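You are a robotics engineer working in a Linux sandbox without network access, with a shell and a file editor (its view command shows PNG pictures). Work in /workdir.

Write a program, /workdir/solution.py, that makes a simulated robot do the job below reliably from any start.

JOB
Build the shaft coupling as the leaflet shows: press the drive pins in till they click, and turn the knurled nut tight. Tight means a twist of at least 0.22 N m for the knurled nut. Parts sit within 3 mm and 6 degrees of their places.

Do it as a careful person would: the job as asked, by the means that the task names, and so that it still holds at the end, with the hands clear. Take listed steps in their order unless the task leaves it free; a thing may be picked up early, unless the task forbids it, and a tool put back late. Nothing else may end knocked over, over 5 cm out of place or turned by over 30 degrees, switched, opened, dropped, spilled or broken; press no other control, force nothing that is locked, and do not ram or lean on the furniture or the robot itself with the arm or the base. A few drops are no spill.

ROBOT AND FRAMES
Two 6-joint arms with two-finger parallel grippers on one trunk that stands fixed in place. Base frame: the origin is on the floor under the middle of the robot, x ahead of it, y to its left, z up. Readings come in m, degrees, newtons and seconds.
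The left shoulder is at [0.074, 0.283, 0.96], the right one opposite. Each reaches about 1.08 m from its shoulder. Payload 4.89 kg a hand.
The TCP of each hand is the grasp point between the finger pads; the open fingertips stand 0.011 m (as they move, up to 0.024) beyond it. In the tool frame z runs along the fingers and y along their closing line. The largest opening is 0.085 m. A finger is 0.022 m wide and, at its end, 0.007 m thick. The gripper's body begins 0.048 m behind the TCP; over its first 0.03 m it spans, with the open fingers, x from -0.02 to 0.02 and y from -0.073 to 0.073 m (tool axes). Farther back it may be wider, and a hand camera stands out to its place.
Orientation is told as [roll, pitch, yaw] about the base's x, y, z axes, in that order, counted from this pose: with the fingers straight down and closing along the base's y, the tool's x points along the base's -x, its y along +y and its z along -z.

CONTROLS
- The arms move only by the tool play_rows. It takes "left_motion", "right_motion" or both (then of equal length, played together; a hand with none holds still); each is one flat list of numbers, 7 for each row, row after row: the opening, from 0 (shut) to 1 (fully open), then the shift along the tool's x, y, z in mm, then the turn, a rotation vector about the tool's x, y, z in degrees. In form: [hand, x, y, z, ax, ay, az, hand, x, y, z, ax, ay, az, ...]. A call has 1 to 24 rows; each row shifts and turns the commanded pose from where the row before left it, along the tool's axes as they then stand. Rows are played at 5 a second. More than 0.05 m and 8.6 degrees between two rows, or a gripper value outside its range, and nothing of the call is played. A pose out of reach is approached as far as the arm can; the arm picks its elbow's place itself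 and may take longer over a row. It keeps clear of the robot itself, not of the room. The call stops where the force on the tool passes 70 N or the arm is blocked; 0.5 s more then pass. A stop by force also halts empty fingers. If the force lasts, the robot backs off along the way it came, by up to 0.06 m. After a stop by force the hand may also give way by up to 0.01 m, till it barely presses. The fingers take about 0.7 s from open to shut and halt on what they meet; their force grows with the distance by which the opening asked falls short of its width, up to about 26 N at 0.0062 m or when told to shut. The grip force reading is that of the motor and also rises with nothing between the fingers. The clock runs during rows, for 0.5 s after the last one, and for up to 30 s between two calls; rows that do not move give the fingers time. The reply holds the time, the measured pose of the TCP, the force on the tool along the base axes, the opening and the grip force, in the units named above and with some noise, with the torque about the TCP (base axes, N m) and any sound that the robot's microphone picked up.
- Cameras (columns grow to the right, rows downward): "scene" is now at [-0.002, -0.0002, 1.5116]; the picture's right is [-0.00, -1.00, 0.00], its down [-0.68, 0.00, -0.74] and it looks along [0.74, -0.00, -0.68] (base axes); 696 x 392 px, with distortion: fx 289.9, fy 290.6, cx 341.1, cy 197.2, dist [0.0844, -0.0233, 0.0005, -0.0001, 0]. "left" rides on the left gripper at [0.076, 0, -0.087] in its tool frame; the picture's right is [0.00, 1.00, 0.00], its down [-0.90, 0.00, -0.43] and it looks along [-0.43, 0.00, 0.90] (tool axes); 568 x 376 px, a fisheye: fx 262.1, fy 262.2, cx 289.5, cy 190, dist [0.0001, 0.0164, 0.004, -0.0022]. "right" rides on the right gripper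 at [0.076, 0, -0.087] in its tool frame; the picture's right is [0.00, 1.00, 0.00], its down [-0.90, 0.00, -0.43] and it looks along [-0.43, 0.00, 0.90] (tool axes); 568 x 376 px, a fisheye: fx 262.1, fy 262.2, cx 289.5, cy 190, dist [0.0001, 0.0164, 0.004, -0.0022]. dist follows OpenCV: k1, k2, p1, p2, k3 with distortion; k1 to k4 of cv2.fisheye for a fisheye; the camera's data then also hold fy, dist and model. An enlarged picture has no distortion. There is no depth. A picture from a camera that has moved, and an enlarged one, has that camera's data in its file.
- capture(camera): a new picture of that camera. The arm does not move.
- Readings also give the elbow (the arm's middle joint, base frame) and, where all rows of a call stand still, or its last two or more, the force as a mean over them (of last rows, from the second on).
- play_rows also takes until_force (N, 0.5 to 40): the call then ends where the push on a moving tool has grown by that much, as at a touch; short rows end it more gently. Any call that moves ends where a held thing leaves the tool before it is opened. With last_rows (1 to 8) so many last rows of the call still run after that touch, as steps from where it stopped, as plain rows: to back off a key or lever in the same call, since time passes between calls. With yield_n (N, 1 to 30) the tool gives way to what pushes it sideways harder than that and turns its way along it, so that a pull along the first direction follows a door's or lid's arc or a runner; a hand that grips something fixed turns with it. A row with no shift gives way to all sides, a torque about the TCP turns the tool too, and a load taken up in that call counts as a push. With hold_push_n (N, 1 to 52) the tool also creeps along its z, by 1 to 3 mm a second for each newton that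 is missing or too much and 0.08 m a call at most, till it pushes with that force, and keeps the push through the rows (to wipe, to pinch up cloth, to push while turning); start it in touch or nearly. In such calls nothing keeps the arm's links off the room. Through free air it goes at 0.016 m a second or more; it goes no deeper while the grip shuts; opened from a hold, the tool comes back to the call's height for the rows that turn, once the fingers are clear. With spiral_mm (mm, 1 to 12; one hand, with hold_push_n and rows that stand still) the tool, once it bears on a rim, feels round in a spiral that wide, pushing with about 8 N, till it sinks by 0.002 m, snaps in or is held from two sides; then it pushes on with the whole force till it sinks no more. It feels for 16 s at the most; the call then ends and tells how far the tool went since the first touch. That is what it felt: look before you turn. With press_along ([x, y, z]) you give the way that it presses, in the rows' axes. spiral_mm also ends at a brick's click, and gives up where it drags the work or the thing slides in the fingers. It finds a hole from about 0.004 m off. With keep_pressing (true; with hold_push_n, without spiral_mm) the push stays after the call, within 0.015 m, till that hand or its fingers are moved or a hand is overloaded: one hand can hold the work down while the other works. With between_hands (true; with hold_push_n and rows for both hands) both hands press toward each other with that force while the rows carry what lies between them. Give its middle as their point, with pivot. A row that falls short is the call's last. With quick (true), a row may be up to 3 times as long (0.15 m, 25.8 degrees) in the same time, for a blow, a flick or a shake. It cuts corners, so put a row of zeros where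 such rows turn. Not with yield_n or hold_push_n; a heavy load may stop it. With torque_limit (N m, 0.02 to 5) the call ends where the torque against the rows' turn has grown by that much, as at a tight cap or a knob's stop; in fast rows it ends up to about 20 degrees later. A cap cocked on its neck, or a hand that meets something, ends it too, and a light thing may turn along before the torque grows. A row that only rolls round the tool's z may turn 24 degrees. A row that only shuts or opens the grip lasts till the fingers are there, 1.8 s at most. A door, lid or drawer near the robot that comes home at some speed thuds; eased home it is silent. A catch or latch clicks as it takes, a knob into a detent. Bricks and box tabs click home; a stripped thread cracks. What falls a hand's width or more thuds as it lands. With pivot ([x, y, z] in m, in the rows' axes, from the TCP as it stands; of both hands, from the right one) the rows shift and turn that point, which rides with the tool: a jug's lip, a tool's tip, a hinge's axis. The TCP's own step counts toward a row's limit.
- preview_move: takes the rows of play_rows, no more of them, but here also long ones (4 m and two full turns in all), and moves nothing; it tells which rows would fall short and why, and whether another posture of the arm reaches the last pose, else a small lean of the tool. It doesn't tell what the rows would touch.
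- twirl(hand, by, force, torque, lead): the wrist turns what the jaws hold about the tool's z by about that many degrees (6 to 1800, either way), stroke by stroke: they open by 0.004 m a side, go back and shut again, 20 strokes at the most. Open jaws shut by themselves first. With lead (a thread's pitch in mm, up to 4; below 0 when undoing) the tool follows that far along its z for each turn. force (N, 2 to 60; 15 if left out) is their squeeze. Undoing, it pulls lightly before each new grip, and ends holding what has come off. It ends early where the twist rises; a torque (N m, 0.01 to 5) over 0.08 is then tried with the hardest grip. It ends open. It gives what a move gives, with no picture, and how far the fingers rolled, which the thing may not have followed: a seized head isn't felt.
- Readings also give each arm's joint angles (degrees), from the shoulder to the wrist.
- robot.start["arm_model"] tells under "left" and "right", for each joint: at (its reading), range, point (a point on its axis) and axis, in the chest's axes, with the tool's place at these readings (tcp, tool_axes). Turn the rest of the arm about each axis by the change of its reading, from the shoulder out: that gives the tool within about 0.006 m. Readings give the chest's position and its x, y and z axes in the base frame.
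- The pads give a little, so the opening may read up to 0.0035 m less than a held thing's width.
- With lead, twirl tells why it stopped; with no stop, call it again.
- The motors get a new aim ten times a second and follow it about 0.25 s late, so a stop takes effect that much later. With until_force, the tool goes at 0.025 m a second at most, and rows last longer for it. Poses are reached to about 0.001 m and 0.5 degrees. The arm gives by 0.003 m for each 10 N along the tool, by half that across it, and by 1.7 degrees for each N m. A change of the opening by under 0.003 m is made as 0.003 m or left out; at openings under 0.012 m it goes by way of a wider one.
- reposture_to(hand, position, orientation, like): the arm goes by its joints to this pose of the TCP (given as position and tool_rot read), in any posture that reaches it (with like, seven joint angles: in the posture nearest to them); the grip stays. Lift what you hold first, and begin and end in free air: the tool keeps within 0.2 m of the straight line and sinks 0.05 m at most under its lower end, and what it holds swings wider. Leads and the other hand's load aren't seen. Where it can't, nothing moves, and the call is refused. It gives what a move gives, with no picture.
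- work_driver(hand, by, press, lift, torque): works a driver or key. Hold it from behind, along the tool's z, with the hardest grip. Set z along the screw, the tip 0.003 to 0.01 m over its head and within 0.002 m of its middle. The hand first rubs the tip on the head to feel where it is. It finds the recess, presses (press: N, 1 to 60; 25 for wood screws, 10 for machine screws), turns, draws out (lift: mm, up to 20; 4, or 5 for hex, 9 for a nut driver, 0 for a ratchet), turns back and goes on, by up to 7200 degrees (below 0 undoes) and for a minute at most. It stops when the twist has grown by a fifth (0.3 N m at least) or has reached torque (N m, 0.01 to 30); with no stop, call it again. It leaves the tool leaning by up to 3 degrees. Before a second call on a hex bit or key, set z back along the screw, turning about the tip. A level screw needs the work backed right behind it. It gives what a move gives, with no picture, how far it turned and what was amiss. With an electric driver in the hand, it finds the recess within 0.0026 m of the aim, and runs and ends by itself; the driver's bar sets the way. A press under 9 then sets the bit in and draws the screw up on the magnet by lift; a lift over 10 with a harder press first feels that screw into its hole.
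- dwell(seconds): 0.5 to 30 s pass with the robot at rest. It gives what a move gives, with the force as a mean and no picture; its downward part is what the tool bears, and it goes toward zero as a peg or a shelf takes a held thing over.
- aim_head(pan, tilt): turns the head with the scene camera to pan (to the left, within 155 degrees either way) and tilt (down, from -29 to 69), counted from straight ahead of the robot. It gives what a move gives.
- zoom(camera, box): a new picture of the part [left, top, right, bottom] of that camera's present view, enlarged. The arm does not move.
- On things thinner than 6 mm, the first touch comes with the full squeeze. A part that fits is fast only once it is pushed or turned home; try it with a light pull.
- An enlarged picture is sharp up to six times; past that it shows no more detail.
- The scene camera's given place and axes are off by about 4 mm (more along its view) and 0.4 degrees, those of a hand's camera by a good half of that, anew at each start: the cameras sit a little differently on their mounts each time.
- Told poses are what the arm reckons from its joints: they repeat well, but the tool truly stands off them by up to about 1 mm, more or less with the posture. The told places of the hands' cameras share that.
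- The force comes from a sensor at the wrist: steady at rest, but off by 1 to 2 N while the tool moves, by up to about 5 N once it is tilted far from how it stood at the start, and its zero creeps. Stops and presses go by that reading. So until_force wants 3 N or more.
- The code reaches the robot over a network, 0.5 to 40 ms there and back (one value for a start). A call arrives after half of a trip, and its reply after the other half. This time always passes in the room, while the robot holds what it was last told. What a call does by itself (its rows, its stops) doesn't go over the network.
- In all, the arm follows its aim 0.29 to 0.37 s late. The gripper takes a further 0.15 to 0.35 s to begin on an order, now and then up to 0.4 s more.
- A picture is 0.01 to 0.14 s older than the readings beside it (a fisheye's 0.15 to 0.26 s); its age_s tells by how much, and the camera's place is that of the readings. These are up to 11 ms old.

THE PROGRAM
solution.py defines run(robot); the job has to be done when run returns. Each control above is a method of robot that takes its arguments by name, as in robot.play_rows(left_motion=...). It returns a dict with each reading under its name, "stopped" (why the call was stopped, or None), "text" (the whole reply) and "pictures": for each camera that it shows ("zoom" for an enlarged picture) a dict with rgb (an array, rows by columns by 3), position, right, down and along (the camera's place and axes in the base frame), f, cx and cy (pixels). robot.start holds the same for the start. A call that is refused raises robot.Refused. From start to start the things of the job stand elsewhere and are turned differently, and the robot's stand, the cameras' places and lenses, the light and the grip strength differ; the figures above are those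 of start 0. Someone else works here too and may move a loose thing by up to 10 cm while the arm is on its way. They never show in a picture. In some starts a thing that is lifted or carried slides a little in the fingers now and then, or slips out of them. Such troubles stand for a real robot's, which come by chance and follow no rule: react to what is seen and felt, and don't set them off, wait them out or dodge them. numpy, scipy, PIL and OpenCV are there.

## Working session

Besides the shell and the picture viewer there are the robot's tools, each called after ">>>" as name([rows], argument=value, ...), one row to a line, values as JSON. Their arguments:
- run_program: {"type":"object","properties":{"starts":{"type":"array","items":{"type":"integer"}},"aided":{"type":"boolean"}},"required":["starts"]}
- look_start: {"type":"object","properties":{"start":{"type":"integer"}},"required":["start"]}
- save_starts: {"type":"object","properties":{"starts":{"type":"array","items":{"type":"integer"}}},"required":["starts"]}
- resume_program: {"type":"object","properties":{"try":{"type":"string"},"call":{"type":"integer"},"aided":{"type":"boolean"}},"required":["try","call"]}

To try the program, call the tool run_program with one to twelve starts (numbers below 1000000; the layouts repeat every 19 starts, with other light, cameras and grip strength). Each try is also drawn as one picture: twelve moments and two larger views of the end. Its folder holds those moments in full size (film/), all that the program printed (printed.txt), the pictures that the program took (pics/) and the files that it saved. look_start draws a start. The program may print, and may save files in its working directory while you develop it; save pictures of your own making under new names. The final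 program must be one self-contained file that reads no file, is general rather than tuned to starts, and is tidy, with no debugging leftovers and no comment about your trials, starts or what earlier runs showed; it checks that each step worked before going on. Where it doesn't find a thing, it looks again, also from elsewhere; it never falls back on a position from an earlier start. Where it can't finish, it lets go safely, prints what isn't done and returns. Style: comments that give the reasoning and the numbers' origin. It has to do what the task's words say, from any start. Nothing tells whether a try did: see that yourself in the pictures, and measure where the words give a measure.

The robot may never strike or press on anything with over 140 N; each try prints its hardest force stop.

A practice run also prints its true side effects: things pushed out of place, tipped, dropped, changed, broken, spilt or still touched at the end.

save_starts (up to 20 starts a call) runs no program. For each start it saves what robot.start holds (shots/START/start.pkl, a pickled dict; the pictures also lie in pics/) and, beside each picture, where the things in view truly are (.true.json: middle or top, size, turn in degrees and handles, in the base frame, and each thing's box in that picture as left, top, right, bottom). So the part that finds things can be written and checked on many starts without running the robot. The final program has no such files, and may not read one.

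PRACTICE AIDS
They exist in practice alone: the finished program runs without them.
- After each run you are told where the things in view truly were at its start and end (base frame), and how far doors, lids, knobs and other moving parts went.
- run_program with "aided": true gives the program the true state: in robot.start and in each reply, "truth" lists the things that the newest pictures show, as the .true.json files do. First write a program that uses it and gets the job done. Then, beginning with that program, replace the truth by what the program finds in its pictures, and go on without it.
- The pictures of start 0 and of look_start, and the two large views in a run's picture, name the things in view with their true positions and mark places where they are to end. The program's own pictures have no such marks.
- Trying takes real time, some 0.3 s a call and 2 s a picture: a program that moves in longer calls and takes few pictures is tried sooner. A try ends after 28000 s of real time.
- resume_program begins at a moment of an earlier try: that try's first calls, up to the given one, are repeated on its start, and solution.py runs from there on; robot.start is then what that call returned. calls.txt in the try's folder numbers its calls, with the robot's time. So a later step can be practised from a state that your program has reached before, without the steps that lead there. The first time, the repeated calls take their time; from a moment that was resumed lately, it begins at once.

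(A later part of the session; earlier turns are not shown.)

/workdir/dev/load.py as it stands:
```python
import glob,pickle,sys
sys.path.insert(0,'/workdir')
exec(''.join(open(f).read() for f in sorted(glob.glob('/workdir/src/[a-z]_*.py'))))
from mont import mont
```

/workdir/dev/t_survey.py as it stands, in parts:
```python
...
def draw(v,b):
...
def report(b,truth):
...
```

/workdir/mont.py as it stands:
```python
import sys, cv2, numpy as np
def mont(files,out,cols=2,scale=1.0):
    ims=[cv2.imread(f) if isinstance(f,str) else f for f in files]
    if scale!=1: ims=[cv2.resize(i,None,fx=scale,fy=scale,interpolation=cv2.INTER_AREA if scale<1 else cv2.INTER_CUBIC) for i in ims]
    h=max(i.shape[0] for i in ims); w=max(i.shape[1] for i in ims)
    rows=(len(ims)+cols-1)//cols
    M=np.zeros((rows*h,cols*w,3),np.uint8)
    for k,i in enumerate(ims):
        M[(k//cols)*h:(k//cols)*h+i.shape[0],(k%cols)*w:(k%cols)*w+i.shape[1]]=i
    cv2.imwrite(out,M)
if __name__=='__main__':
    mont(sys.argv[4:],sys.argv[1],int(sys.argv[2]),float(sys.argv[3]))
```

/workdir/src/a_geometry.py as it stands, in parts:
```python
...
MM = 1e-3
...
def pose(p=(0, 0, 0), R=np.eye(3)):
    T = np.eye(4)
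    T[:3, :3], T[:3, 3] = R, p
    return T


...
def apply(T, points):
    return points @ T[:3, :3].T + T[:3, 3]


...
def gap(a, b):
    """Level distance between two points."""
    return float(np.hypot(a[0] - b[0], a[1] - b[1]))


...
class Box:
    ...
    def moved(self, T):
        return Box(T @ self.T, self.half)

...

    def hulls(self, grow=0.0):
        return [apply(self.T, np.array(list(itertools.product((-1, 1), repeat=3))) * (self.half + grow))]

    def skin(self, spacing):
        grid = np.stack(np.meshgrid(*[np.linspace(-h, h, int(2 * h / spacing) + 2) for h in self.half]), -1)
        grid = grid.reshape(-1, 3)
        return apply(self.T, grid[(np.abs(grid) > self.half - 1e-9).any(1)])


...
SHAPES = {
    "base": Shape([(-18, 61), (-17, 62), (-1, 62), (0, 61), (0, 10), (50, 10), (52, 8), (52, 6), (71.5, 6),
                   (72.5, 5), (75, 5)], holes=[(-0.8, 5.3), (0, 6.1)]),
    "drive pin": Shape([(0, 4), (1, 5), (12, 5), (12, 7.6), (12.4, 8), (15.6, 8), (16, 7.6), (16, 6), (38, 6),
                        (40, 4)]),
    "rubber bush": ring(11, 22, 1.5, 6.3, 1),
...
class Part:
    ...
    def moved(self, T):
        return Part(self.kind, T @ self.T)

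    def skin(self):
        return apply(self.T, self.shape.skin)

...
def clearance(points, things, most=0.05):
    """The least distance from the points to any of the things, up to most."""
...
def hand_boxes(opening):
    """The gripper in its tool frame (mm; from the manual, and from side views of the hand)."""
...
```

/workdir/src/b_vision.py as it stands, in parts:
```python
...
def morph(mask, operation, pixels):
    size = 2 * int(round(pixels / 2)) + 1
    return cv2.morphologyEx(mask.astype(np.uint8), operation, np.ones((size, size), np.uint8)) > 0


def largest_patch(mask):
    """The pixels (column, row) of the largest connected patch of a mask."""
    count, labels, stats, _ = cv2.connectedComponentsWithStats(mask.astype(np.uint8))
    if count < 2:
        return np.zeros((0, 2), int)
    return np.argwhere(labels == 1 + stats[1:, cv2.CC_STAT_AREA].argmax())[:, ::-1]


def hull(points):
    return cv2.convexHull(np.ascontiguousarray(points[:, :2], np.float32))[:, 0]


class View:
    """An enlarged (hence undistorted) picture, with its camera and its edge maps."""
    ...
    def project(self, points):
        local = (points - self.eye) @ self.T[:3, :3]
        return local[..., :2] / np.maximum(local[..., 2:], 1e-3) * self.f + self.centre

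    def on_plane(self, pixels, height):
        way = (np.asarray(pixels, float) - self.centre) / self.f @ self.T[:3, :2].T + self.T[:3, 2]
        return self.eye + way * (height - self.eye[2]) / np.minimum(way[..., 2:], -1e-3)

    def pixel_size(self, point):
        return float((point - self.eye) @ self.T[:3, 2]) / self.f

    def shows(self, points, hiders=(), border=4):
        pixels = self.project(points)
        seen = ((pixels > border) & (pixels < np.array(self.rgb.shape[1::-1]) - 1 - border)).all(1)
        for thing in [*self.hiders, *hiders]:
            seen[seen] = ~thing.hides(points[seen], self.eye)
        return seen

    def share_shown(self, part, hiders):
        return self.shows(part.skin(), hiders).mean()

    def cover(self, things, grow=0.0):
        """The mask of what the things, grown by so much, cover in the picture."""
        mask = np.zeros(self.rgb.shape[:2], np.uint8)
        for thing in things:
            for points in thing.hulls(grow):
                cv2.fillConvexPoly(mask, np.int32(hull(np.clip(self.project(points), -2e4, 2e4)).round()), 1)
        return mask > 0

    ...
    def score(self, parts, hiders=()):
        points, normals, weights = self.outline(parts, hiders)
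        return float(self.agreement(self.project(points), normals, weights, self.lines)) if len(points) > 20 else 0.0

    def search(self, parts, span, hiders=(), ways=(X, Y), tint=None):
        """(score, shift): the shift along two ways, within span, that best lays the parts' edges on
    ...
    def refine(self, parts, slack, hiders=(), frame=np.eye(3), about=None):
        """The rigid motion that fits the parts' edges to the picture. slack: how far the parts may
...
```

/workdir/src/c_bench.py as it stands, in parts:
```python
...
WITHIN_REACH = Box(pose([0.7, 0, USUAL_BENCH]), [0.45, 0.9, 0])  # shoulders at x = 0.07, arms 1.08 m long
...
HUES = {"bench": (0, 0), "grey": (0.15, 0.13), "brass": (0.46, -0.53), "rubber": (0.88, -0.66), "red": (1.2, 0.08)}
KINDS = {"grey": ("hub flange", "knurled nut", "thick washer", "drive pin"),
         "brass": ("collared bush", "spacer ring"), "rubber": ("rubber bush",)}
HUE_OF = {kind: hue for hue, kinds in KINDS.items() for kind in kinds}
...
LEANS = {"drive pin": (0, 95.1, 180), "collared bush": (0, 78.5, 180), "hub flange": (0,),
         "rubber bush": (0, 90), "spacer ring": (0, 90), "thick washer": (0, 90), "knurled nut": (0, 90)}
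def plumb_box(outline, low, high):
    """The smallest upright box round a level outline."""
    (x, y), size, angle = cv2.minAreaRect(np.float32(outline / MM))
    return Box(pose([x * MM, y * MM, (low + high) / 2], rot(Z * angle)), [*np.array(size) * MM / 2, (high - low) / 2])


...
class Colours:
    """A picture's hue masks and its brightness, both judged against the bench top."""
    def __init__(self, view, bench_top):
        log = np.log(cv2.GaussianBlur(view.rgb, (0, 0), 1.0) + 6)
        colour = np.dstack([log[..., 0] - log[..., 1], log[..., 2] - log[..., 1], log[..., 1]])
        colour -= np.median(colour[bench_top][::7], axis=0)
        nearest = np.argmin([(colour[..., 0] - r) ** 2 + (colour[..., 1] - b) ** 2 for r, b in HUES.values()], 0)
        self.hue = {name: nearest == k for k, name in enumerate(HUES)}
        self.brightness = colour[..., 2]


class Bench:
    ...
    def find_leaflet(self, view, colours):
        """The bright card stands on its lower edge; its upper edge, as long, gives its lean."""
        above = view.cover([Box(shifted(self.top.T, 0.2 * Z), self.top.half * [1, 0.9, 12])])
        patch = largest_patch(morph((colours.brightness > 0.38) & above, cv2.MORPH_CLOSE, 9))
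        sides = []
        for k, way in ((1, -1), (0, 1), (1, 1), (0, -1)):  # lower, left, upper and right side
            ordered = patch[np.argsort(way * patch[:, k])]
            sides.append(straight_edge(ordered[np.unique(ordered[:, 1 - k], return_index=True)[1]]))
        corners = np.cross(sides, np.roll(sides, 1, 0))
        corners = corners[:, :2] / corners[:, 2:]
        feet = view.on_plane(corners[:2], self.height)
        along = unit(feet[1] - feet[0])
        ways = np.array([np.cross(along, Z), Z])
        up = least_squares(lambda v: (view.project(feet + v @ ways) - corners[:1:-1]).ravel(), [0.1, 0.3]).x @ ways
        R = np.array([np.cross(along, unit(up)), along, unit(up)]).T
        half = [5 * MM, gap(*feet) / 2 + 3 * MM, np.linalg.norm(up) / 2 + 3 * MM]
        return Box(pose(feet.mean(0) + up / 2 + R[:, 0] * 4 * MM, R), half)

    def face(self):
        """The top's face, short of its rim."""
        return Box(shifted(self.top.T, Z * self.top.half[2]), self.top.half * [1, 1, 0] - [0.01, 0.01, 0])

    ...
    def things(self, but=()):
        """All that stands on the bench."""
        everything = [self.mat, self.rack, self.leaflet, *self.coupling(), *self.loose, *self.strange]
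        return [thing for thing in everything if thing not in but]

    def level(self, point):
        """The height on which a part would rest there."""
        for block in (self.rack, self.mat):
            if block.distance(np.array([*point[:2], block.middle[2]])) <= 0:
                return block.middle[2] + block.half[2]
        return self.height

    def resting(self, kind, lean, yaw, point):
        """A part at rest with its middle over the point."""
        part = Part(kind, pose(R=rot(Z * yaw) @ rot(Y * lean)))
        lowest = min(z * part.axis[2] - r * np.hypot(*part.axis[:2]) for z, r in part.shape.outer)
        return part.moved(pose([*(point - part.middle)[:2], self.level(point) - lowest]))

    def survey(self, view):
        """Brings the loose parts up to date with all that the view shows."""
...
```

```bash
cd /workdir && python3 - <<'E'
p='src/c_bench.py'; s=open(p).read()
s=s.replace('''        self.brightness = colour[..., 2]
''','''        # Where a warm hue meets the green top, they blend into a grey fringe.
        self.hue["grey"] &= ~morph(nearest > 1, cv2.MORPH_DILATE, 7)
        self.brightness = colour[..., 2]
''')
s=s.replace('''        patch = largest_patch(morph((colours.brightness > 0.38) & above, cv2.MORPH_CLOSE, 9))''','''        white = colours.brightness > np.percentile(colours.brightness[above], 97) - 0.15
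        patch = largest_patch(morph(white & above, cv2.MORPH_CLOSE, 9))''')
open(p,'w').write(s)
E
cat >> dev/t_survey.py <<'E'
    if len(sys.argv)>1 or 1:
        ims=[]
        off=np.median([min((p.middle-t['centre'] for p in b.loose if p.kind==t['name']),key=np.linalg.norm) for t in D['truth']],0); off[2]=0
        M=pose(-off); b.loose=[p.moved(M) for p in b.loose]; b.base=b.base.moved(M); b.mat=b.mat.moved(M); b.rack=b.rack.moved(M); b.leaflet=b.leaflet.moved(M)
        for pic,T,op in D['hand']:
            hv=View(pic,hiders=[Box(T@x.T,x.half+.6*MM) for x in hand_boxes(op)][:12]); b.survey(hv); ims.append(draw(hv,b))
        report(b,D['truth']); mont(ims,f'tmp/hv{n}.png',2)
E
python3 dev/t_survey.py | cut -c1-260; python3 mont.py tmp/a.png 2 0.85 tmp/hv{1,3,6,10,17,18}.png
```

```text
1 t 1.0 3.0 base [0.766 0.007 0.762] -29.8 0.58 mat [174. 198.   4.] [-0.    0.   -0.02] rack [ 83. 133.  20.] leaflet [ 10. 423. 304.] lean 30.3 yaw -1.4 top [0.91 0.01 0.72] [0.69 1.29 0.03]
  counts ok strange [] err mean [-14.7   6.8   0. ] max dev [2.9 4.4 0.5]
  counts ok strange [(array([0.58, 0.3 ]), array([  6., 374.])), (array([0.58, 0.05]), array([  5., 363.])), (array([0.77, 0.07]), array([41.,  7.]))] err mean [1.3 1.6 0. ] max dev [2.  3.1 0.5]
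3 t 0.9 2.2 base [ 0.78  -0.06   0.762] -30.0 0.54 mat [202. 178.   4.] [-0.001 -0.    -0.02 ] rack [135.  86.  20.] leaflet [ 10. 430. 309.] lean 29.2 yaw 0.9 top [ 0.93 -0.06  0.72] [0.71 1.31 0.03]
  counts ok strange [] err mean [ 0.  -9.8  0. ] max dev [2.1 2.6 0.5]
  WRONG {'name': 'drive pin', 'centre': [0.956, 0.194, 0.76], 'size': [0.016, 0.016, 0.04], 'yaw': 170.0, 'tilt': 0, 'foot_top_z': [0.74, 0.78]} [0.912 0.264 0.76 ] 0.0
  COUNTS {'hub flange': 1, 'knurled nut': 1, 'thick washer': 1, 'collared bush': 1, 'spacer ring': 1, 'rubber bush': 6, 'drive pin': 5} strange [] err mean [-2.5  2.7  0. ] max dev [41.8 67.1  0.5]
5 t 0.8 1.4 base [0.785 0.057 0.762] -29.9 0.58 mat [200. 177.   4.] [-0.    0.   -0.02] rack [134.  85.  20.] leaflet [ 10. 426. 306.] lean 28.3 yaw -5.7 top [0.94 0.06 0.72] [0.7  1.3  0.03]
  counts ok strange [] err mean [5.3 6.6 0. ] max dev [1.2 2.3 0.5]
  counts ok strange [(array([0.76, 0.12]), array([39., 12.]))] err mean [-0.2  0.4  0. ] max dev [1.8 2.1 0.5]
6 t 0.7 1.5 base [0.868 0.047 0.762] 29.7 0.65 mat [174. 198.   4.] [-0.001 -0.    -0.02 ] rack [ 83. 132.  20.] leaflet [ 10. 423. 303.] lean 29.8 yaw -12.8 top [1.01 0.05 0.72] [1.29 0.69 0.03]
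  COUNTS {'hub flange': 1, 'thick washer': 1, 'knurled nut': 2, 'drive pin': 6, 'collared bush': 1, 'spacer ring': 1, 'rubber bush': 6} strange [] err mean [-11.2  -3.6   0. ] max dev [4.  5.5 0.5]
  COUNTS {'hub flange': 1, 'thick washer': 1, 'knurled nut': 2, 'drive pin': 7, 'spacer ring': 1, 'rubber bush': 6, 'collared bush': 1} strange [(array([0.68, 0.09]), array([ 3., 83.])), (array([ 0.68, -0.08]), array([ 4., 42.])), (array([ 0.68, -0.01]), array
10 t 0.8 2.1 base [ 0.776 -0.048  0.762] -29.7 0.55 mat [175. 199.   4.] [-0.001  0.    -0.02 ] rack [ 84. 133.  20.] leaflet [ 10. 424. 305.] lean 30.7 yaw 0.0 top [ 0.92 -0.05  0.72] [0.69 1.29 0.03]
  counts ok strange [] err mean [-5.1  0.6  0.1] max dev [3.1 4.1 0.5]
  MISSING collared bush
  COUNTS {'hub flange': 1, 'knurled nut': 1, 'thick washer': 1, 'spacer ring': 1, 'rubber bush': 6, 'drive pin': 7} strange [(array([ 0.62, -0.12]), array([13.,  8.])), (array([ 0.64, -0.1 ]), array([20., 36.])), (array([ 0.64, -0.13]), array([11., 11.])), (ar
12 t 0.8 2.1 base [0.835 0.098 0.762] -29.8 0.63 mat [200. 177.   4.] [-0.   -0.   -0.02] rack [133.  85.  20.] leaflet [ 10. 428. 307.] lean 29.2 yaw 2.5 top [0.99 0.1  0.72] [0.7  1.3  0.03]
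  counts ok strange [] err mean [ 4.7 -1.9  0.1] max dev [2.3 1.3 0.5]
  WRONG {'name': 'drive pin', 'centre': [0.694, 0.093, 0.747], 'size': [0.016, 0.016, 0.04], 'yaw': -112.0, 'tilt': 95, 'foot_top_z': [0.736, 0.759]} [0.79  0.336 0.76 ] 0.0
  COUNTS {'hub flange': 1, 'thick washer': 1, 'knurled nut': 1, 'collared bush': 1, 'drive pin': 5, 'rubber bush': 6, 'spacer ring': 1} strange [(array([0.69, 0.1 ]), array([42., 11.]))] err mean [ 6.6 16.6  0.8] max dev [ 89.1 226.7  12.2]
13 t 0.9 2.4 base [ 0.777 -0.051  0.762] 29.8 0.56 mat [199. 176.   4.] [-0.    0.   -0.02] rack [134.  86.  20.] leaflet [ 10. 425. 305.] lean 29.7 yaw -2.9 top [ 0.92 -0.05  0.72] [1.29 0.69 0.03]
  counts ok strange [] err mean [-2.2 -0.7  0. ] max dev [2.7 3.2 0.5]
  counts ok strange [] err mean [-0.3 -2.   0. ] max dev [2.4 5.5 0.5]
15 t 0.8 2.4 base [ 0.831 -0.003  0.762] 29.7 0.62 mat [176. 200.   4.] [-0.    0.   -0.02] rack [ 85. 134.  20.] leaflet [ 10. 427. 307.] lean 30.5 yaw -0.8 top [ 0.98 -0.    0.72] [1.3  0.7  0.03]
  counts ok strange [] err mean [ 0.9 -2.5  0. ] max dev [2.8 1.4 0.5]
  counts ok strange [] err mean [-0.1 -2.   0. ] max dev [3.3 2.9 0.5]
17 t 0.8 1.8 base [ 0.836 -0.051  0.762] -29.4 0.6 mat [178. 202.   4.] [-0.    0.   -0.02] rack [ 85. 134.  20.] leaflet [ 10. 431. 310.] lean 30.9 yaw 3.9 top [ 0.99 -0.06  0.72] [0.71 1.31 0.03]
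  counts ok strange [] err mean [ 4.8 -1.7  0. ] max dev [7.1 5.1 0.5]
  counts ok strange [] err mean [ 2.1 -1.1  0. ] max dev [6.1 4.6 0.5]
18 t 0.8 2.0 base [ 0.836 -0.056  0.762] -29.7 0.62 mat [179. 200.   4.] [-0.   -0.   -0.02] rack [134.  85.  20.] leaflet [ 10. 429. 308.] lean 30.1 yaw 1.6 top [ 0.99 -0.06  0.72] [0.71 1.31 0.03]
  counts ok strange [] err mean [ 4.4 -6.2  0.1] max dev [5.4 1.6 0.5]
  WRONG {'name': 'drive pin', 'centre': [0.85, 0.087, 0.747], 'size': [0.016, 0.016, 0.04], 'yaw': -179.0, 'tilt': 95, 'foot_top_z': [0.736, 0.759]} [0.904 0.034 0.764] 0.0
  COUNTS {'hub flange': 1, 'knurled nut': 1, 'collared bush': 1, 'spacer ring': 1, 'rubber bush': 6, 'thick washer': 1, 'drive pin': 5} strange [(array([0.85, 0.09]), array([41., 13.]))] err mean [ 3.9 -4.9  1.1] max dev [49.6 47.8 15.9]
```

View /workdir/tmp/a.png

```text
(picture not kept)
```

```bash
cd /workdir && ls src dev && sed -n '/^class Bench/,$p' src/c_bench.py | sed -n '55,200p'
python3 dev/t_survey.py 18 | grep -v 'rubber bush \[' | tail -42 | cut -c1-150
```

```text
dev:
collect.py
load.py
show_survey.py
t_edge.py
t_label.py
t_reg.py
t_survey.py

src:
a_geometry.py
b_vision.py
c_bench.py
d_robot.py
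        """The top's face, short of its rim."""
        return Box(shifted(self.top.T, Z * self.top.half[2]), self.top.half * [1, 1, 0] - [0.01, 0.01, 0])

    def coupling(self):
        return [self.base, *self.fitted]

    def things(self, but=()):
        """All that stands on the bench."""
        everything = [self.mat, self.rack, self.leaflet, *self.coupling(), *self.loose, *self.strange]
        return [thing for thing in everything if thing not in but]

    def level(self, point):
        """The height on which a part would rest there."""
        for block in (self.rack, self.mat):
            if block.distance(np.array([*point[:2], block.middle[2]])) <= 0:
                return block.middle[2] + block.half[2]
        return self.height

    def resting(self, kind, lean, yaw, point):
        """A part at rest with its middle over the point."""
        part = Part(kind, pose(R=rot(Z * yaw) @ rot(Y * lean)))
        lowest = min(z * part.axis[2] - r * np.hypot(*part.axis[:2]) for z, r in part.shape.outer)
        return part.moved(pose([*(point - part.middle)[:2], self.level(point) - lowest]))

    def survey(self, view):
        """Brings the loose parts up to date with all that the view shows."""
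        region = view.cover([self.face()]) & view.cover([WITHIN_REACH]) & ~view.cover([*view.hiders, self.leaflet], 3 * MM)
        colours = Colours(view, region & ~view.cover([self.mat, self.rack]))
        # Grey on the dark mat counts only where it is brighter or darker than the mat.
        mat = view.cover([self.mat], 2 * MM)
        if mat.any():
            colours.hue["grey"] &= ~mat | (np.abs(colours.brightness - np.median(colours.brightness[mat])) > 0.3)
        for part in list(self.loose):
            if view.share_shown(part, self.things(but=[part])) > 0.6:
                self.loose.remove(part)
                _, again = self.fit(view, colours, [part], 9 * MM)
                self.loose += [again] if again else []
        self.strange = [thing for thing in self.strange if not view.shows(thing.middle[None], border=30)[0]]
        for hue, kinds in KINDS.items():
            # The coupling and the rack mirror their neighbours, and hide nothing of another hue.
            known = [part for part in self.coupling() + self.loose if HUE_OF.get(part.kind, "grey") == hue]
            self.discover(view, colours, kinds, colours.hue[hue] & region & ~view.cover(known, 3 * MM))

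    def discover(self, view, colours, kinds, mask):
        """Explains patch after patch of the mask by one of the kinds; the rest are strange things."""
        while True:
            middle = view.on_plane(np.array(mask.shape[::-1]) / 2, self.height)
            patch = largest_patch(morph(morph(mask, cv2.MORPH_OPEN, 2.5 * MM / view.pixel_size(middle)), cv2.MORPH_CLOSE, 6 * MM / view.pixel_size(middle)))
            spot = view.on_plane(patch.mean(0), self.height) if len(patch) else middle
            area = len(patch) * view.pixel_size(spot) ** 2
            if area < 110 * MM ** 2:  # a third of a pin
                return
            width = np.ptp(patch, axis=0).max() * view.pixel_size(spot)
            best, found = 0, None
            for lying in (False, True):
                for kind in kinds:
                    # A patch holds a fifth of a part at the least, and three of them at the most.
                    size = 2 * SHAPES[kind].radius * max(SHAPES[kind].top, SHAPES[kind].radius)
                    guesses = [self.resting(kind, lean, yaw, spot) for lean in LEANS[kind] if (lean > 0) == lying
                               for yaw in self.yaws(kind, lean) if 0.2 < area / size < 6]
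                    guesses = [part.moved(pose(view.on_plane(patch.mean(0), part.middle[2]) - part.middle))
                               for part in guesses]
                    merit, part = self.fit(view, colours, guesses, width / 2, patch)
                    if merit > best:
                        best, found = merit, part
                if best > 1.15:
                    break
            if found:
                self.loose.append(found)
                mask = mask & ~view.cover([found], 3 * MM)
            else:
                outline = view.on_plane(hull(patch), self.height + 5 * MM)
                self.strange.append(plumb_box(outline[:, :2], self.height, self.height + 0.02))
                mask = mask.copy()
                cv2.fillConvexPoly(mask.view(np.uint8), np.int32(hull(patch)), 0)

    @staticmethod
    def yaws(kind, lean):
        if kind == "hub flange":
            return range(0, 60, 10)
        return range(0, 1 if lean % 180 == 0 else 180 if lean == 90 else 360, 15)

    def fit(self, view, colours, guesses, span, patch=None):
        """(merit, part) for the guess that fits best within span, or (0, None). The merit adds the
        agreement of the edges to how well the part and the patch of its hue cover each other."""
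        if not guesses:
            return 0, None
        others = [thing for thing in self.things() if gap(thing.middle, guesses[0].middle) < thing.radius + 0.1]
        others = [thing for thing in others if thing is not self.mat]
        tint = np.float32(colours.hue[HUE_OF[guesses[0].kind]])
        searched = sorted(((*view.search([part], span, others, tint=tint), part) for part in guesses), key=lambda s: -s[0])
        best, found = 0, None
        for _, shift, part in searched[:3]:
            part = part.moved(pose(shift))
            rise = self.level(part.middle) - (part.skin()[:, 2].min() if abs(part.axis[2]) > 0.99 else self.level(part.middle - shift))
            part = part.moved(pose(view.on_plane(view.project(part.middle), part.middle[2] + rise) - part.middle))
            turn = 8 if abs(part.axis[2]) < 0.9 or len(part.shape.holes) else 0
            part = part.moved(view.refine([part], (4, 4, 0, 0, 0, turn), others))
            covered = view.cover([part])
            edges, fill = view.score([part], others), colours.hue[HUE_OF[part.kind]][covered].mean()
            share = 1 if patch is None else covered[patch[:, 1], patch[:, 0]].mean()
            apart = clearance(part.skin(), [thing for thing in others if isinstance(thing, Part)]) > -3 * MM
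            # Only the washer is black.
            if (np.median(colours.brightness[covered]) < -0.75) != (part.kind == "thick washer") and HUE_OF[part.kind] == "grey":
                continue
            if DEBUG: print("   ", part.kind, part.middle.round(3), part.axis.round(2), "edges %.2f fill %.2f share %.2f" % (edges, fill, share), apart)
            if edges > 0.3 and fill > 0.4 and share > 0.2 and apart and edges + fill * share > best:
                best, found = edges + fill * share, part
        return best, found
DEBUG = False
    knurled nut [0.855 0.092 0.757] [0.88 0.48 0.  ] edges 0.12 fill 0.25 share 0.70 True
    drive pin [0.855 0.081 0.748] [-0.05  0.99 -0.09] edges 0.36 fill 0.70 share 1.00 True
    drive pin [0.855 0.083 0.748] [-0.32  0.94 -0.09] edges 0.23 fill 0.64 share 0.90 True
    drive pin [0.853 0.08  0.748] [ 0.2   0.98 -0.09] edges 0.26 fill 0.62 share 0.86 True
    knurled nut [0.945 0.023 0.748] [0. 0. 1.] edges 0.17 fill 0.23 share 0.64 True
    drive pin [0.908 0.032 0.764] [0. 0. 1.] edges 0.54 fill 0.60 share 0.92 True
    knurled nut [0.912 0.035 0.757] [0.07 1.   0.  ] edges 0.33 fill 0.45 share 0.89 True
    knurled nut [0.917 0.038 0.757] [0.27 0.96 0.  ] edges 0.09 fill 0.40 share 0.96 True
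    knurled nut [0.932 0.026 0.753] [-0.46  0.89  0.  ] edges 0.16 fill 0.32 share 0.76 True
    drive pin [0.939 0.033 0.748] [-0.99 -0.1  -0.09] edges 0.43 fill 0.64 share 0.84 True
    drive pin [0.935 0.034 0.748] [ 0.99 -0.05 -0.09] edges 0.33 fill 0.70 share 0.85 True
    drive pin [0.939 0.033 0.748] [-0.98 -0.18 -0.09] edges 0.38 fill 0.62 share 0.80 True
    knurled nut [ 0.963 -0.016  0.748] [0. 0. 1.] edges 0.14 fill 0.28 share 0.78 True
    drive pin [ 0.955 -0.025  0.76 ] [0. 0. 1.] edges 0.60 fill 0.70 share 1.00 True
    collared bush [ 0.69  -0.256  0.759] [0. 0. 1.] edges 0.90 fill 0.92 share 1.00 True
    spacer ring [ 0.717 -0.265  0.745] [0. 0. 1.] edges 0.64 fill 0.98 share 0.69 True
    collared bush [ 0.802 -0.454  0.759] [0. 0. 1.] edges 0.60 fill 0.52 share 1.00 True
    spacer ring [ 0.833 -0.473  0.745] [0. 0. 1.] edges 0.88 fill 0.86 share 1.00 True
18 t 1.0 2.1 base [ 0.836 -0.056  0.762] -29.7 0.62 mat [179. 200.   4.] [-0.   -0.   -0.02] rack [134.  85.  20.] leaflet [ 10. 429. 308.] lean 30.1 
  counts ok strange [] err mean [ 4.4 -6.2  0.1] max dev [5.4 1.6 0.5]
    drive pin [0.71  0.227 0.76 ] [0. 0. 1.] edges 0.59 fill 0.91 share 1.00 True
    drive pin [0.767 0.12  0.76 ] [0. 0. 1.] edges 0.46 fill 0.74 share 1.00 True
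    drive pin [0.754 0.263 0.76 ] [0. 0. 1.] edges 0.58 fill 0.88 share 1.00 True
    drive pin [0.851 0.082 0.748] [-0.03  1.   -0.09] edges 0.32 fill 0.74 share 1.00 True
    drive pin [0.903 0.032 0.764] [0. 0. 1.] edges 0.36 fill 0.41 share 1.00 True
    thick washer [ 0.877 -0.217  0.744] [0. 0. 1.] edges 0.73 fill 0.68 share 1.00 True
    drive pin [ 0.95  -0.023  0.76 ] [0. 0. 1.] edges 0.50 fill 0.70 share 1.00 True
    drive pin [0.71  0.228 0.76 ] [0. 0. 1.] edges 0.50 fill 0.76 share 1.00 True
    drive pin [0.768 0.122 0.76 ] [0. 0. 1.] edges 0.51 fill 0.88 share 1.00 True
    drive pin [0.754 0.263 0.76 ] [0. 0. 1.] edges 0.31 fill 0.59 share 1.00 True
    drive pin [0.854 0.086 0.748] [-0.01  1.   -0.09] edges 0.28 fill 0.70 share 1.00 True
    drive pin [0.904 0.034 0.764] [0. 0. 1.] edges 0.51 fill 0.61 share 1.00 True
    knurled nut [0.852 0.095 0.748] [0. 0. 1.] edges 0.11 fill 0.27 share 0.72 True
    drive pin [0.851 0.071 0.76 ] [0. 0. 1.] edges 0.11 fill 0.30 share 0.33 True
    knurled nut [0.851 0.087 0.757] [1.   0.02 0.  ] edges 0.11 fill 0.35 share 0.87 True
    knurled nut [0.85  0.091 0.757] [0.98 0.19 0.  ] edges 0.17 fill 0.32 share 0.80 True
    knurled nut [0.853 0.094 0.757] [0.89 0.46 0.  ] edges 0.14 fill 0.29 share 0.70 True
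    drive pin [0.85  0.085 0.748] [-0.05  0.99 -0.09] edges 0.23 fill 0.76 share 0.99 True
    drive pin [0.852 0.086 0.748] [ 0.27  0.96 -0.09] edges 0.20 fill 0.67 share 0.89 True
    drive pin [0.851 0.085 0.748] [ 0.39 -0.92 -0.09] edges 0.18 fill 0.69 share 0.90 True
  WRONG {'name': 'drive pin', 'centre': [0.85, 0.087, 0.747], 'size': [0.016, 0.016, 0.04], 'yaw': -179.0, 'tilt': 95, 'foot_top_z': [0.736, 0.759]} [
  COUNTS {'hub flange': 1, 'knurled nut': 1, 'collared bush': 1, 'spacer ring': 1, 'rubber bush': 6, 'thick washer': 1, 'drive pin': 5} strange [(arra
```

```bash
cd /workdir && python3 - <<'E'
p='src/c_bench.py'; s=open(p).read()
s=s[:s.index('    def survey(self')]
s+='''    def survey(self, view):
        """Brings the loose parts up to date with all that the view shows."""
        region = view.cover([self.face()]) & view.cover([WITHIN_REACH])
        region &= ~view.cover([*view.hiders, self.leaflet], 4 * MM)
        colours = Colours(view, region & ~view.cover([self.mat, self.rack, *self.loose]))
        # Grey on the dark mat counts only where it is brighter than the mat, or darker than a shadow.
        mat = view.cover([self.mat], 2 * MM)
        if mat.any():
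            contrast = colours.brightness - np.median(colours.brightness[mat & ~view.cover([self.base])][::3] if (mat & ~view.cover([self.base])).any() else -0.7)
            colours.hue["grey"] &= ~mat | (contrast > 0.3) | (contrast < -0.45)
        for part in list(self.loose):
            if view.shows(part.skin(), self.things(but=[part, self.mat])).mean() > 0.7:
                self.loose.remove(part)
                merit, again = self.fit(view, colours, [part], 9 * MM)
                self.loose += [again] if merit > 0.95 else []
        self.strange = [thing for thing in self.strange if not view.shows(thing.middle[None], border=30)[0]]
        for hue, kinds in KINDS.items():
            known = self.fitted + self.loose + [self.base] * (hue == "grey")
            self.discover(view, colours, kinds, colours.hue[hue] & region & ~view.cover(known, 3.5 * MM))

    def discover(self, view, colours, kinds, mask):
        """Explains patch after patch of the mask by one of the kinds; the rest are strange things."""
        scale = view.pixel_size(view.on_plane(np.array(mask.shape[::-1]) / 2, self.height))
        mask = morph(morph(mask, cv2.MORPH_OPEN, 2.5 * MM / scale), cv2.MORPH_CLOSE, 6 * MM / scale)
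        while len(patch := largest_patch(mask)):
            spot = view.on_plane(patch.mean(0), self.height)
            area, width = len(patch) * view.pixel_size(spot) ** 2, np.ptp(patch, axis=0).max() * view.pixel_size(spot)
            if area < 110 * MM ** 2:  # a third of a pin
                return
            best, found = 0.75, None
            for toppled, kind in itertools.product((False, True), kinds):
                # A patch holds a fifth of a part at the least, and a few of them at the most.
                size = 2 * SHAPES[kind].radius * max(SHAPES[kind].top, SHAPES[kind].radius)
                if 0.2 < area / size < 6 and not (toppled and best > 1.2):
                    guesses = [self.resting(kind, lean, yaw, spot) for lean in LEANS[kind] if (lean > 0) == toppled
                               for yaw in self.yaws(kind, lean)]
                    guesses = [g.moved(pose(view.on_plane(patch.mean(0), g.middle[2]) - g.middle)) for g in guesses]
                    merit, part = self.fit(view, colours, guesses, width / 2, patch)
                    if merit > best:
                        best, found = merit, part
            if found:
                self.loose.append(found)
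                mask &= ~view.cover([found], 3.5 * MM)
                continue
            mask[patch[:, 1], patch[:, 0]] = False
            box = plumb_box(view.on_plane(hull(patch), self.height + 5 * MM)[:, :2], self.height, self.height + 0.02)
            if box.half.min() > 4 * MM and box.radius < 0.1:  # neither a fringe nor furniture
                self.strange.append(box)

    @staticmethod
    def yaws(kind, lean):
        if kind == "hub flange":
            return range(0, 60, 10)
        return range(0, 1 if lean % 180 == 0 else 180 if lean == 90 else 360, 15)

    def fit(self, view, colours, guesses, span, patch=None):
        """(merit, part) for the guess that fits best within span, or (0, None). The merit adds the
        agreement of the edges to how well the part and the patch of its hue cover each other."""
        best, found = 0, None
        if not guesses:
            return best, found
        kind, near = guesses[0].kind, guesses[0].middle
        others = [thing for thing in self.things(but=[self.mat]) if gap(thing.middle, near) < thing.radius + 0.1]
        hue = colours.hue[HUE_OF[kind]]
        tint = np.float32(hue)
        searched = sorted(((*view.search([g], span, others, tint=tint), g) for g in guesses), key=lambda s: -s[0])
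        for _, shift, part in searched[:3]:
            part = part.moved(pose(shift))
            # If the search ended on another level, the part stands elsewhere on the line of sight.
            height = part.middle[2] + self.level(part.middle) - part.lowest()
            part = part.moved(pose(view.on_plane(view.project(part.middle), height) - part.middle))
            turn = 8 if abs(part.axis[2]) < 0.9 or len(part.shape.holes) else 0
            part = part.moved(view.refine([part], (4, 4, 0, 0, 0, turn), others))
            covered = view.cover([part])
            if not covered.any() or clearance(part.skin(), [t for t in others if isinstance(t, Part)]) < -3 * MM:
                continue
            black = np.median(colours.brightness[covered]) < -0.75
            if HUE_OF[kind] == "grey" and black != (kind == "thick washer"):
                continue
            edges, fill = view.score([part], others), hue[covered].mean()
            share = 1 if patch is None else covered[patch[:, 1], patch[:, 0]].mean()
            if DEBUG: print("   ", part.kind, part.middle.round(3), part.axis.round(2), "edges %.2f fill %.2f share %.2f" % (edges, fill, share))
            if edges > 0.2 and share > 0.2 and edges + fill * share > best:
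                best, found = edges + fill * share, part
        return best, found
DEBUG = False
'''
s=s.replace('''KINDS = {"grey": ("hub flange", "knurled nut", "thick washer", "drive pin"),
         "brass": ("collared bush", "spacer ring"), "rubber": ("rubber bush",)}''','''KINDS = {"rubber": ("rubber bush",), "brass": ("collared bush", "spacer ring"),
         "grey": ("hub flange", "knurled nut", "thick washer", "drive pin")}''')
s=s.replace('''        lowest = min(z * part.axis[2] - r * np.hypot(*part.axis[:2]) for z, r in part.shape.outer)
        return part.moved(pose([*(point - part.middle)[:2], self.level(point) - lowest]))''','''        return part.moved(pose([*(point - part.middle)[:2], self.level(point) - part.lowest()]))''')
s=s.replace("- [0.01, 0.01, 0])","- [0.02, 0.02, 0])")
open(p,'w').write(s)
p='src/a_geometry.py'; s=open(p).read()
s=s.replace('''    def hulls(self, grow=0.0):
        return [apply(self.T, np.vstack([circle''','''    def lowest(self):
        return self.foot[2] + min(z * self.axis[2] - r * np.hypot(*self.axis[:2]) for z, r in self.shape.outer)

    def hulls(self, grow=0.0):
        return [apply(self.T, np.vstack([circle''')
open(p,'w').write(s)
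p='src/b_vision.py'; s=open(p).read()
s=s.replace('''    def share_shown(self, part, hiders):
        return self.shows(part.skin(), hiders).mean()

''','')
open(p,'w').write(s)
E
python3 dev/t_survey.py | grep -v '^[0-9]* t' | cut -c1-230; python3 dev/t_survey.py 6 | grep nut | head -20
```

```text
  counts ok strange [] err mean [-14.7   6.8   0. ] max dev [2.9 4.4 0.5]
  counts ok strange [] err mean [1.3 1.6 0. ] max dev [2.  3.1 0.5]
  counts ok strange [] err mean [ 0.  -9.8  0. ] max dev [2.1 2.6 0.5]
  WRONG {'name': 'drive pin', 'centre': [0.956, 0.194, 0.76], 'size': [0.016, 0.016, 0.04], 'yaw': 170.0, 'tilt': 0, 'foot_top_z': [0.74, 0.78]} [0.912 0.264 0.76 ] 0.0
  COUNTS {'rubber bush': 6, 'collared bush': 1, 'spacer ring': 1, 'hub flange': 1, 'knurled nut': 1, 'thick washer': 1, 'drive pin': 5} strange [] err mean [-2.4  2.7  0. ] max dev [41.8 67.1  0.5]
  counts ok strange [] err mean [5.3 6.6 0. ] max dev [1.2 2.3 0.5]
  counts ok strange [] err mean [-0.2  0.4  0. ] max dev [1.8 2.1 0.5]
  counts ok strange [] err mean [-11.2  -3.6   0. ] max dev [3.9 5.5 0.5]
  counts ok strange [] err mean [0.5 1.8 0. ] max dev [4.8 5.1 0.5]
  counts ok strange [] err mean [-5.1  0.6  0.1] max dev [3.1 4.1 0.5]
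  counts ok strange [] err mean [1.4 0.1 0.1] max dev [2.2 4.1 0.5]
  counts ok strange [] err mean [ 4.8 -1.9  0.1] max dev [2.4 1.4 0.5]
  counts ok strange [] err mean [0.5 1.6 0.1] max dev [3.2 3.  0.5]
  counts ok strange [] err mean [-2.2 -0.7  0. ] max dev [2.7 3.2 0.5]
  counts ok strange [] err mean [-0.2 -1.8  0. ] max dev [2.5 5.3 0.5]
  counts ok strange [] err mean [ 0.9 -2.5  0. ] max dev [2.8 1.4 0.5]
  counts ok strange [] err mean [-0.1 -2.   0. ] max dev [3.3 2.9 0.5]
  counts ok strange [] err mean [ 4.8 -1.7  0. ] max dev [7.1 5.1 0.5]
  counts ok strange [] err mean [ 2.1 -1.1  0. ] max dev [6.1 4.6 0.5]
  counts ok strange [] err mean [ 4.4 -6.2  0.1] max dev [5.3 1.6 0.5]
  WRONG {'name': 'drive pin', 'centre': [0.755, 0.265, 0.76], 'size': [0.016, 0.016, 0.04], 'yaw': -42.0, 'tilt': 0, 'foot_top_z': [0.74, 0.78]} [0.71  0.228 0.76 ] 0.0
  COUNTS {'rubber bush': 6, 'collared bush': 1, 'spacer ring': 1, 'hub flange': 1, 'knurled nut': 2, 'thick washer': 1, 'drive pin': 5} strange [] err mean [-1.7 -3.5  0.1] max dev [43.2 33.5  0.5]
    knurled nut [ 0.932 -0.338  0.748] [0. 0. 1.] edges 0.62 fill 0.84 share 1.00
    knurled nut [0.75  0.356 0.748] [0. 0. 1.] edges 0.10 fill 0.31 share 0.88
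    knurled nut [0.731 0.351 0.757] [-0.28  0.96  0.  ] edges 0.26 fill 0.49 share 0.95
    knurled nut [0.734 0.344 0.757] [-0.44  0.9   0.  ] edges 0.21 fill 0.52 share 0.86
    knurled nut [0.734 0.346 0.757] [-0.74  0.67  0.  ] edges 0.17 fill 0.44 share 1.00
    knurled nut [0.719 0.151 0.748] [0. 0. 1.] edges 0.04 fill 0.32 share 0.89
    knurled nut [0.917 0.426 0.748] [0. 0. 1.] edges -0.02 fill 0.37 share 0.85
    knurled nut [0.783 0.199 0.748] [0. 0. 1.] edges 0.10 fill 0.33 share 0.93
    knurled nut [1.027 0.295 0.748] [0. 0. 1.] edges 0.06 fill 0.30 share 0.78
    knurled nut [ 1.022 -0.02   0.748] [0. 0. 1.] edges 0.07 fill 0.33 share 1.00
    knurled nut [ 1.016 -0.035  0.757] [0.03 1.   0.  ] edges 0.21 fill 0.44 share 0.81
    knurled nut [ 1.021 -0.026  0.757] [0.16 0.99 0.  ] edges 0.17 fill 0.63 share 0.96
    knurled nut [ 1.019 -0.036  0.757] [-0.24  0.97  0.  ] edges 0.15 fill 0.42 share 0.89
```

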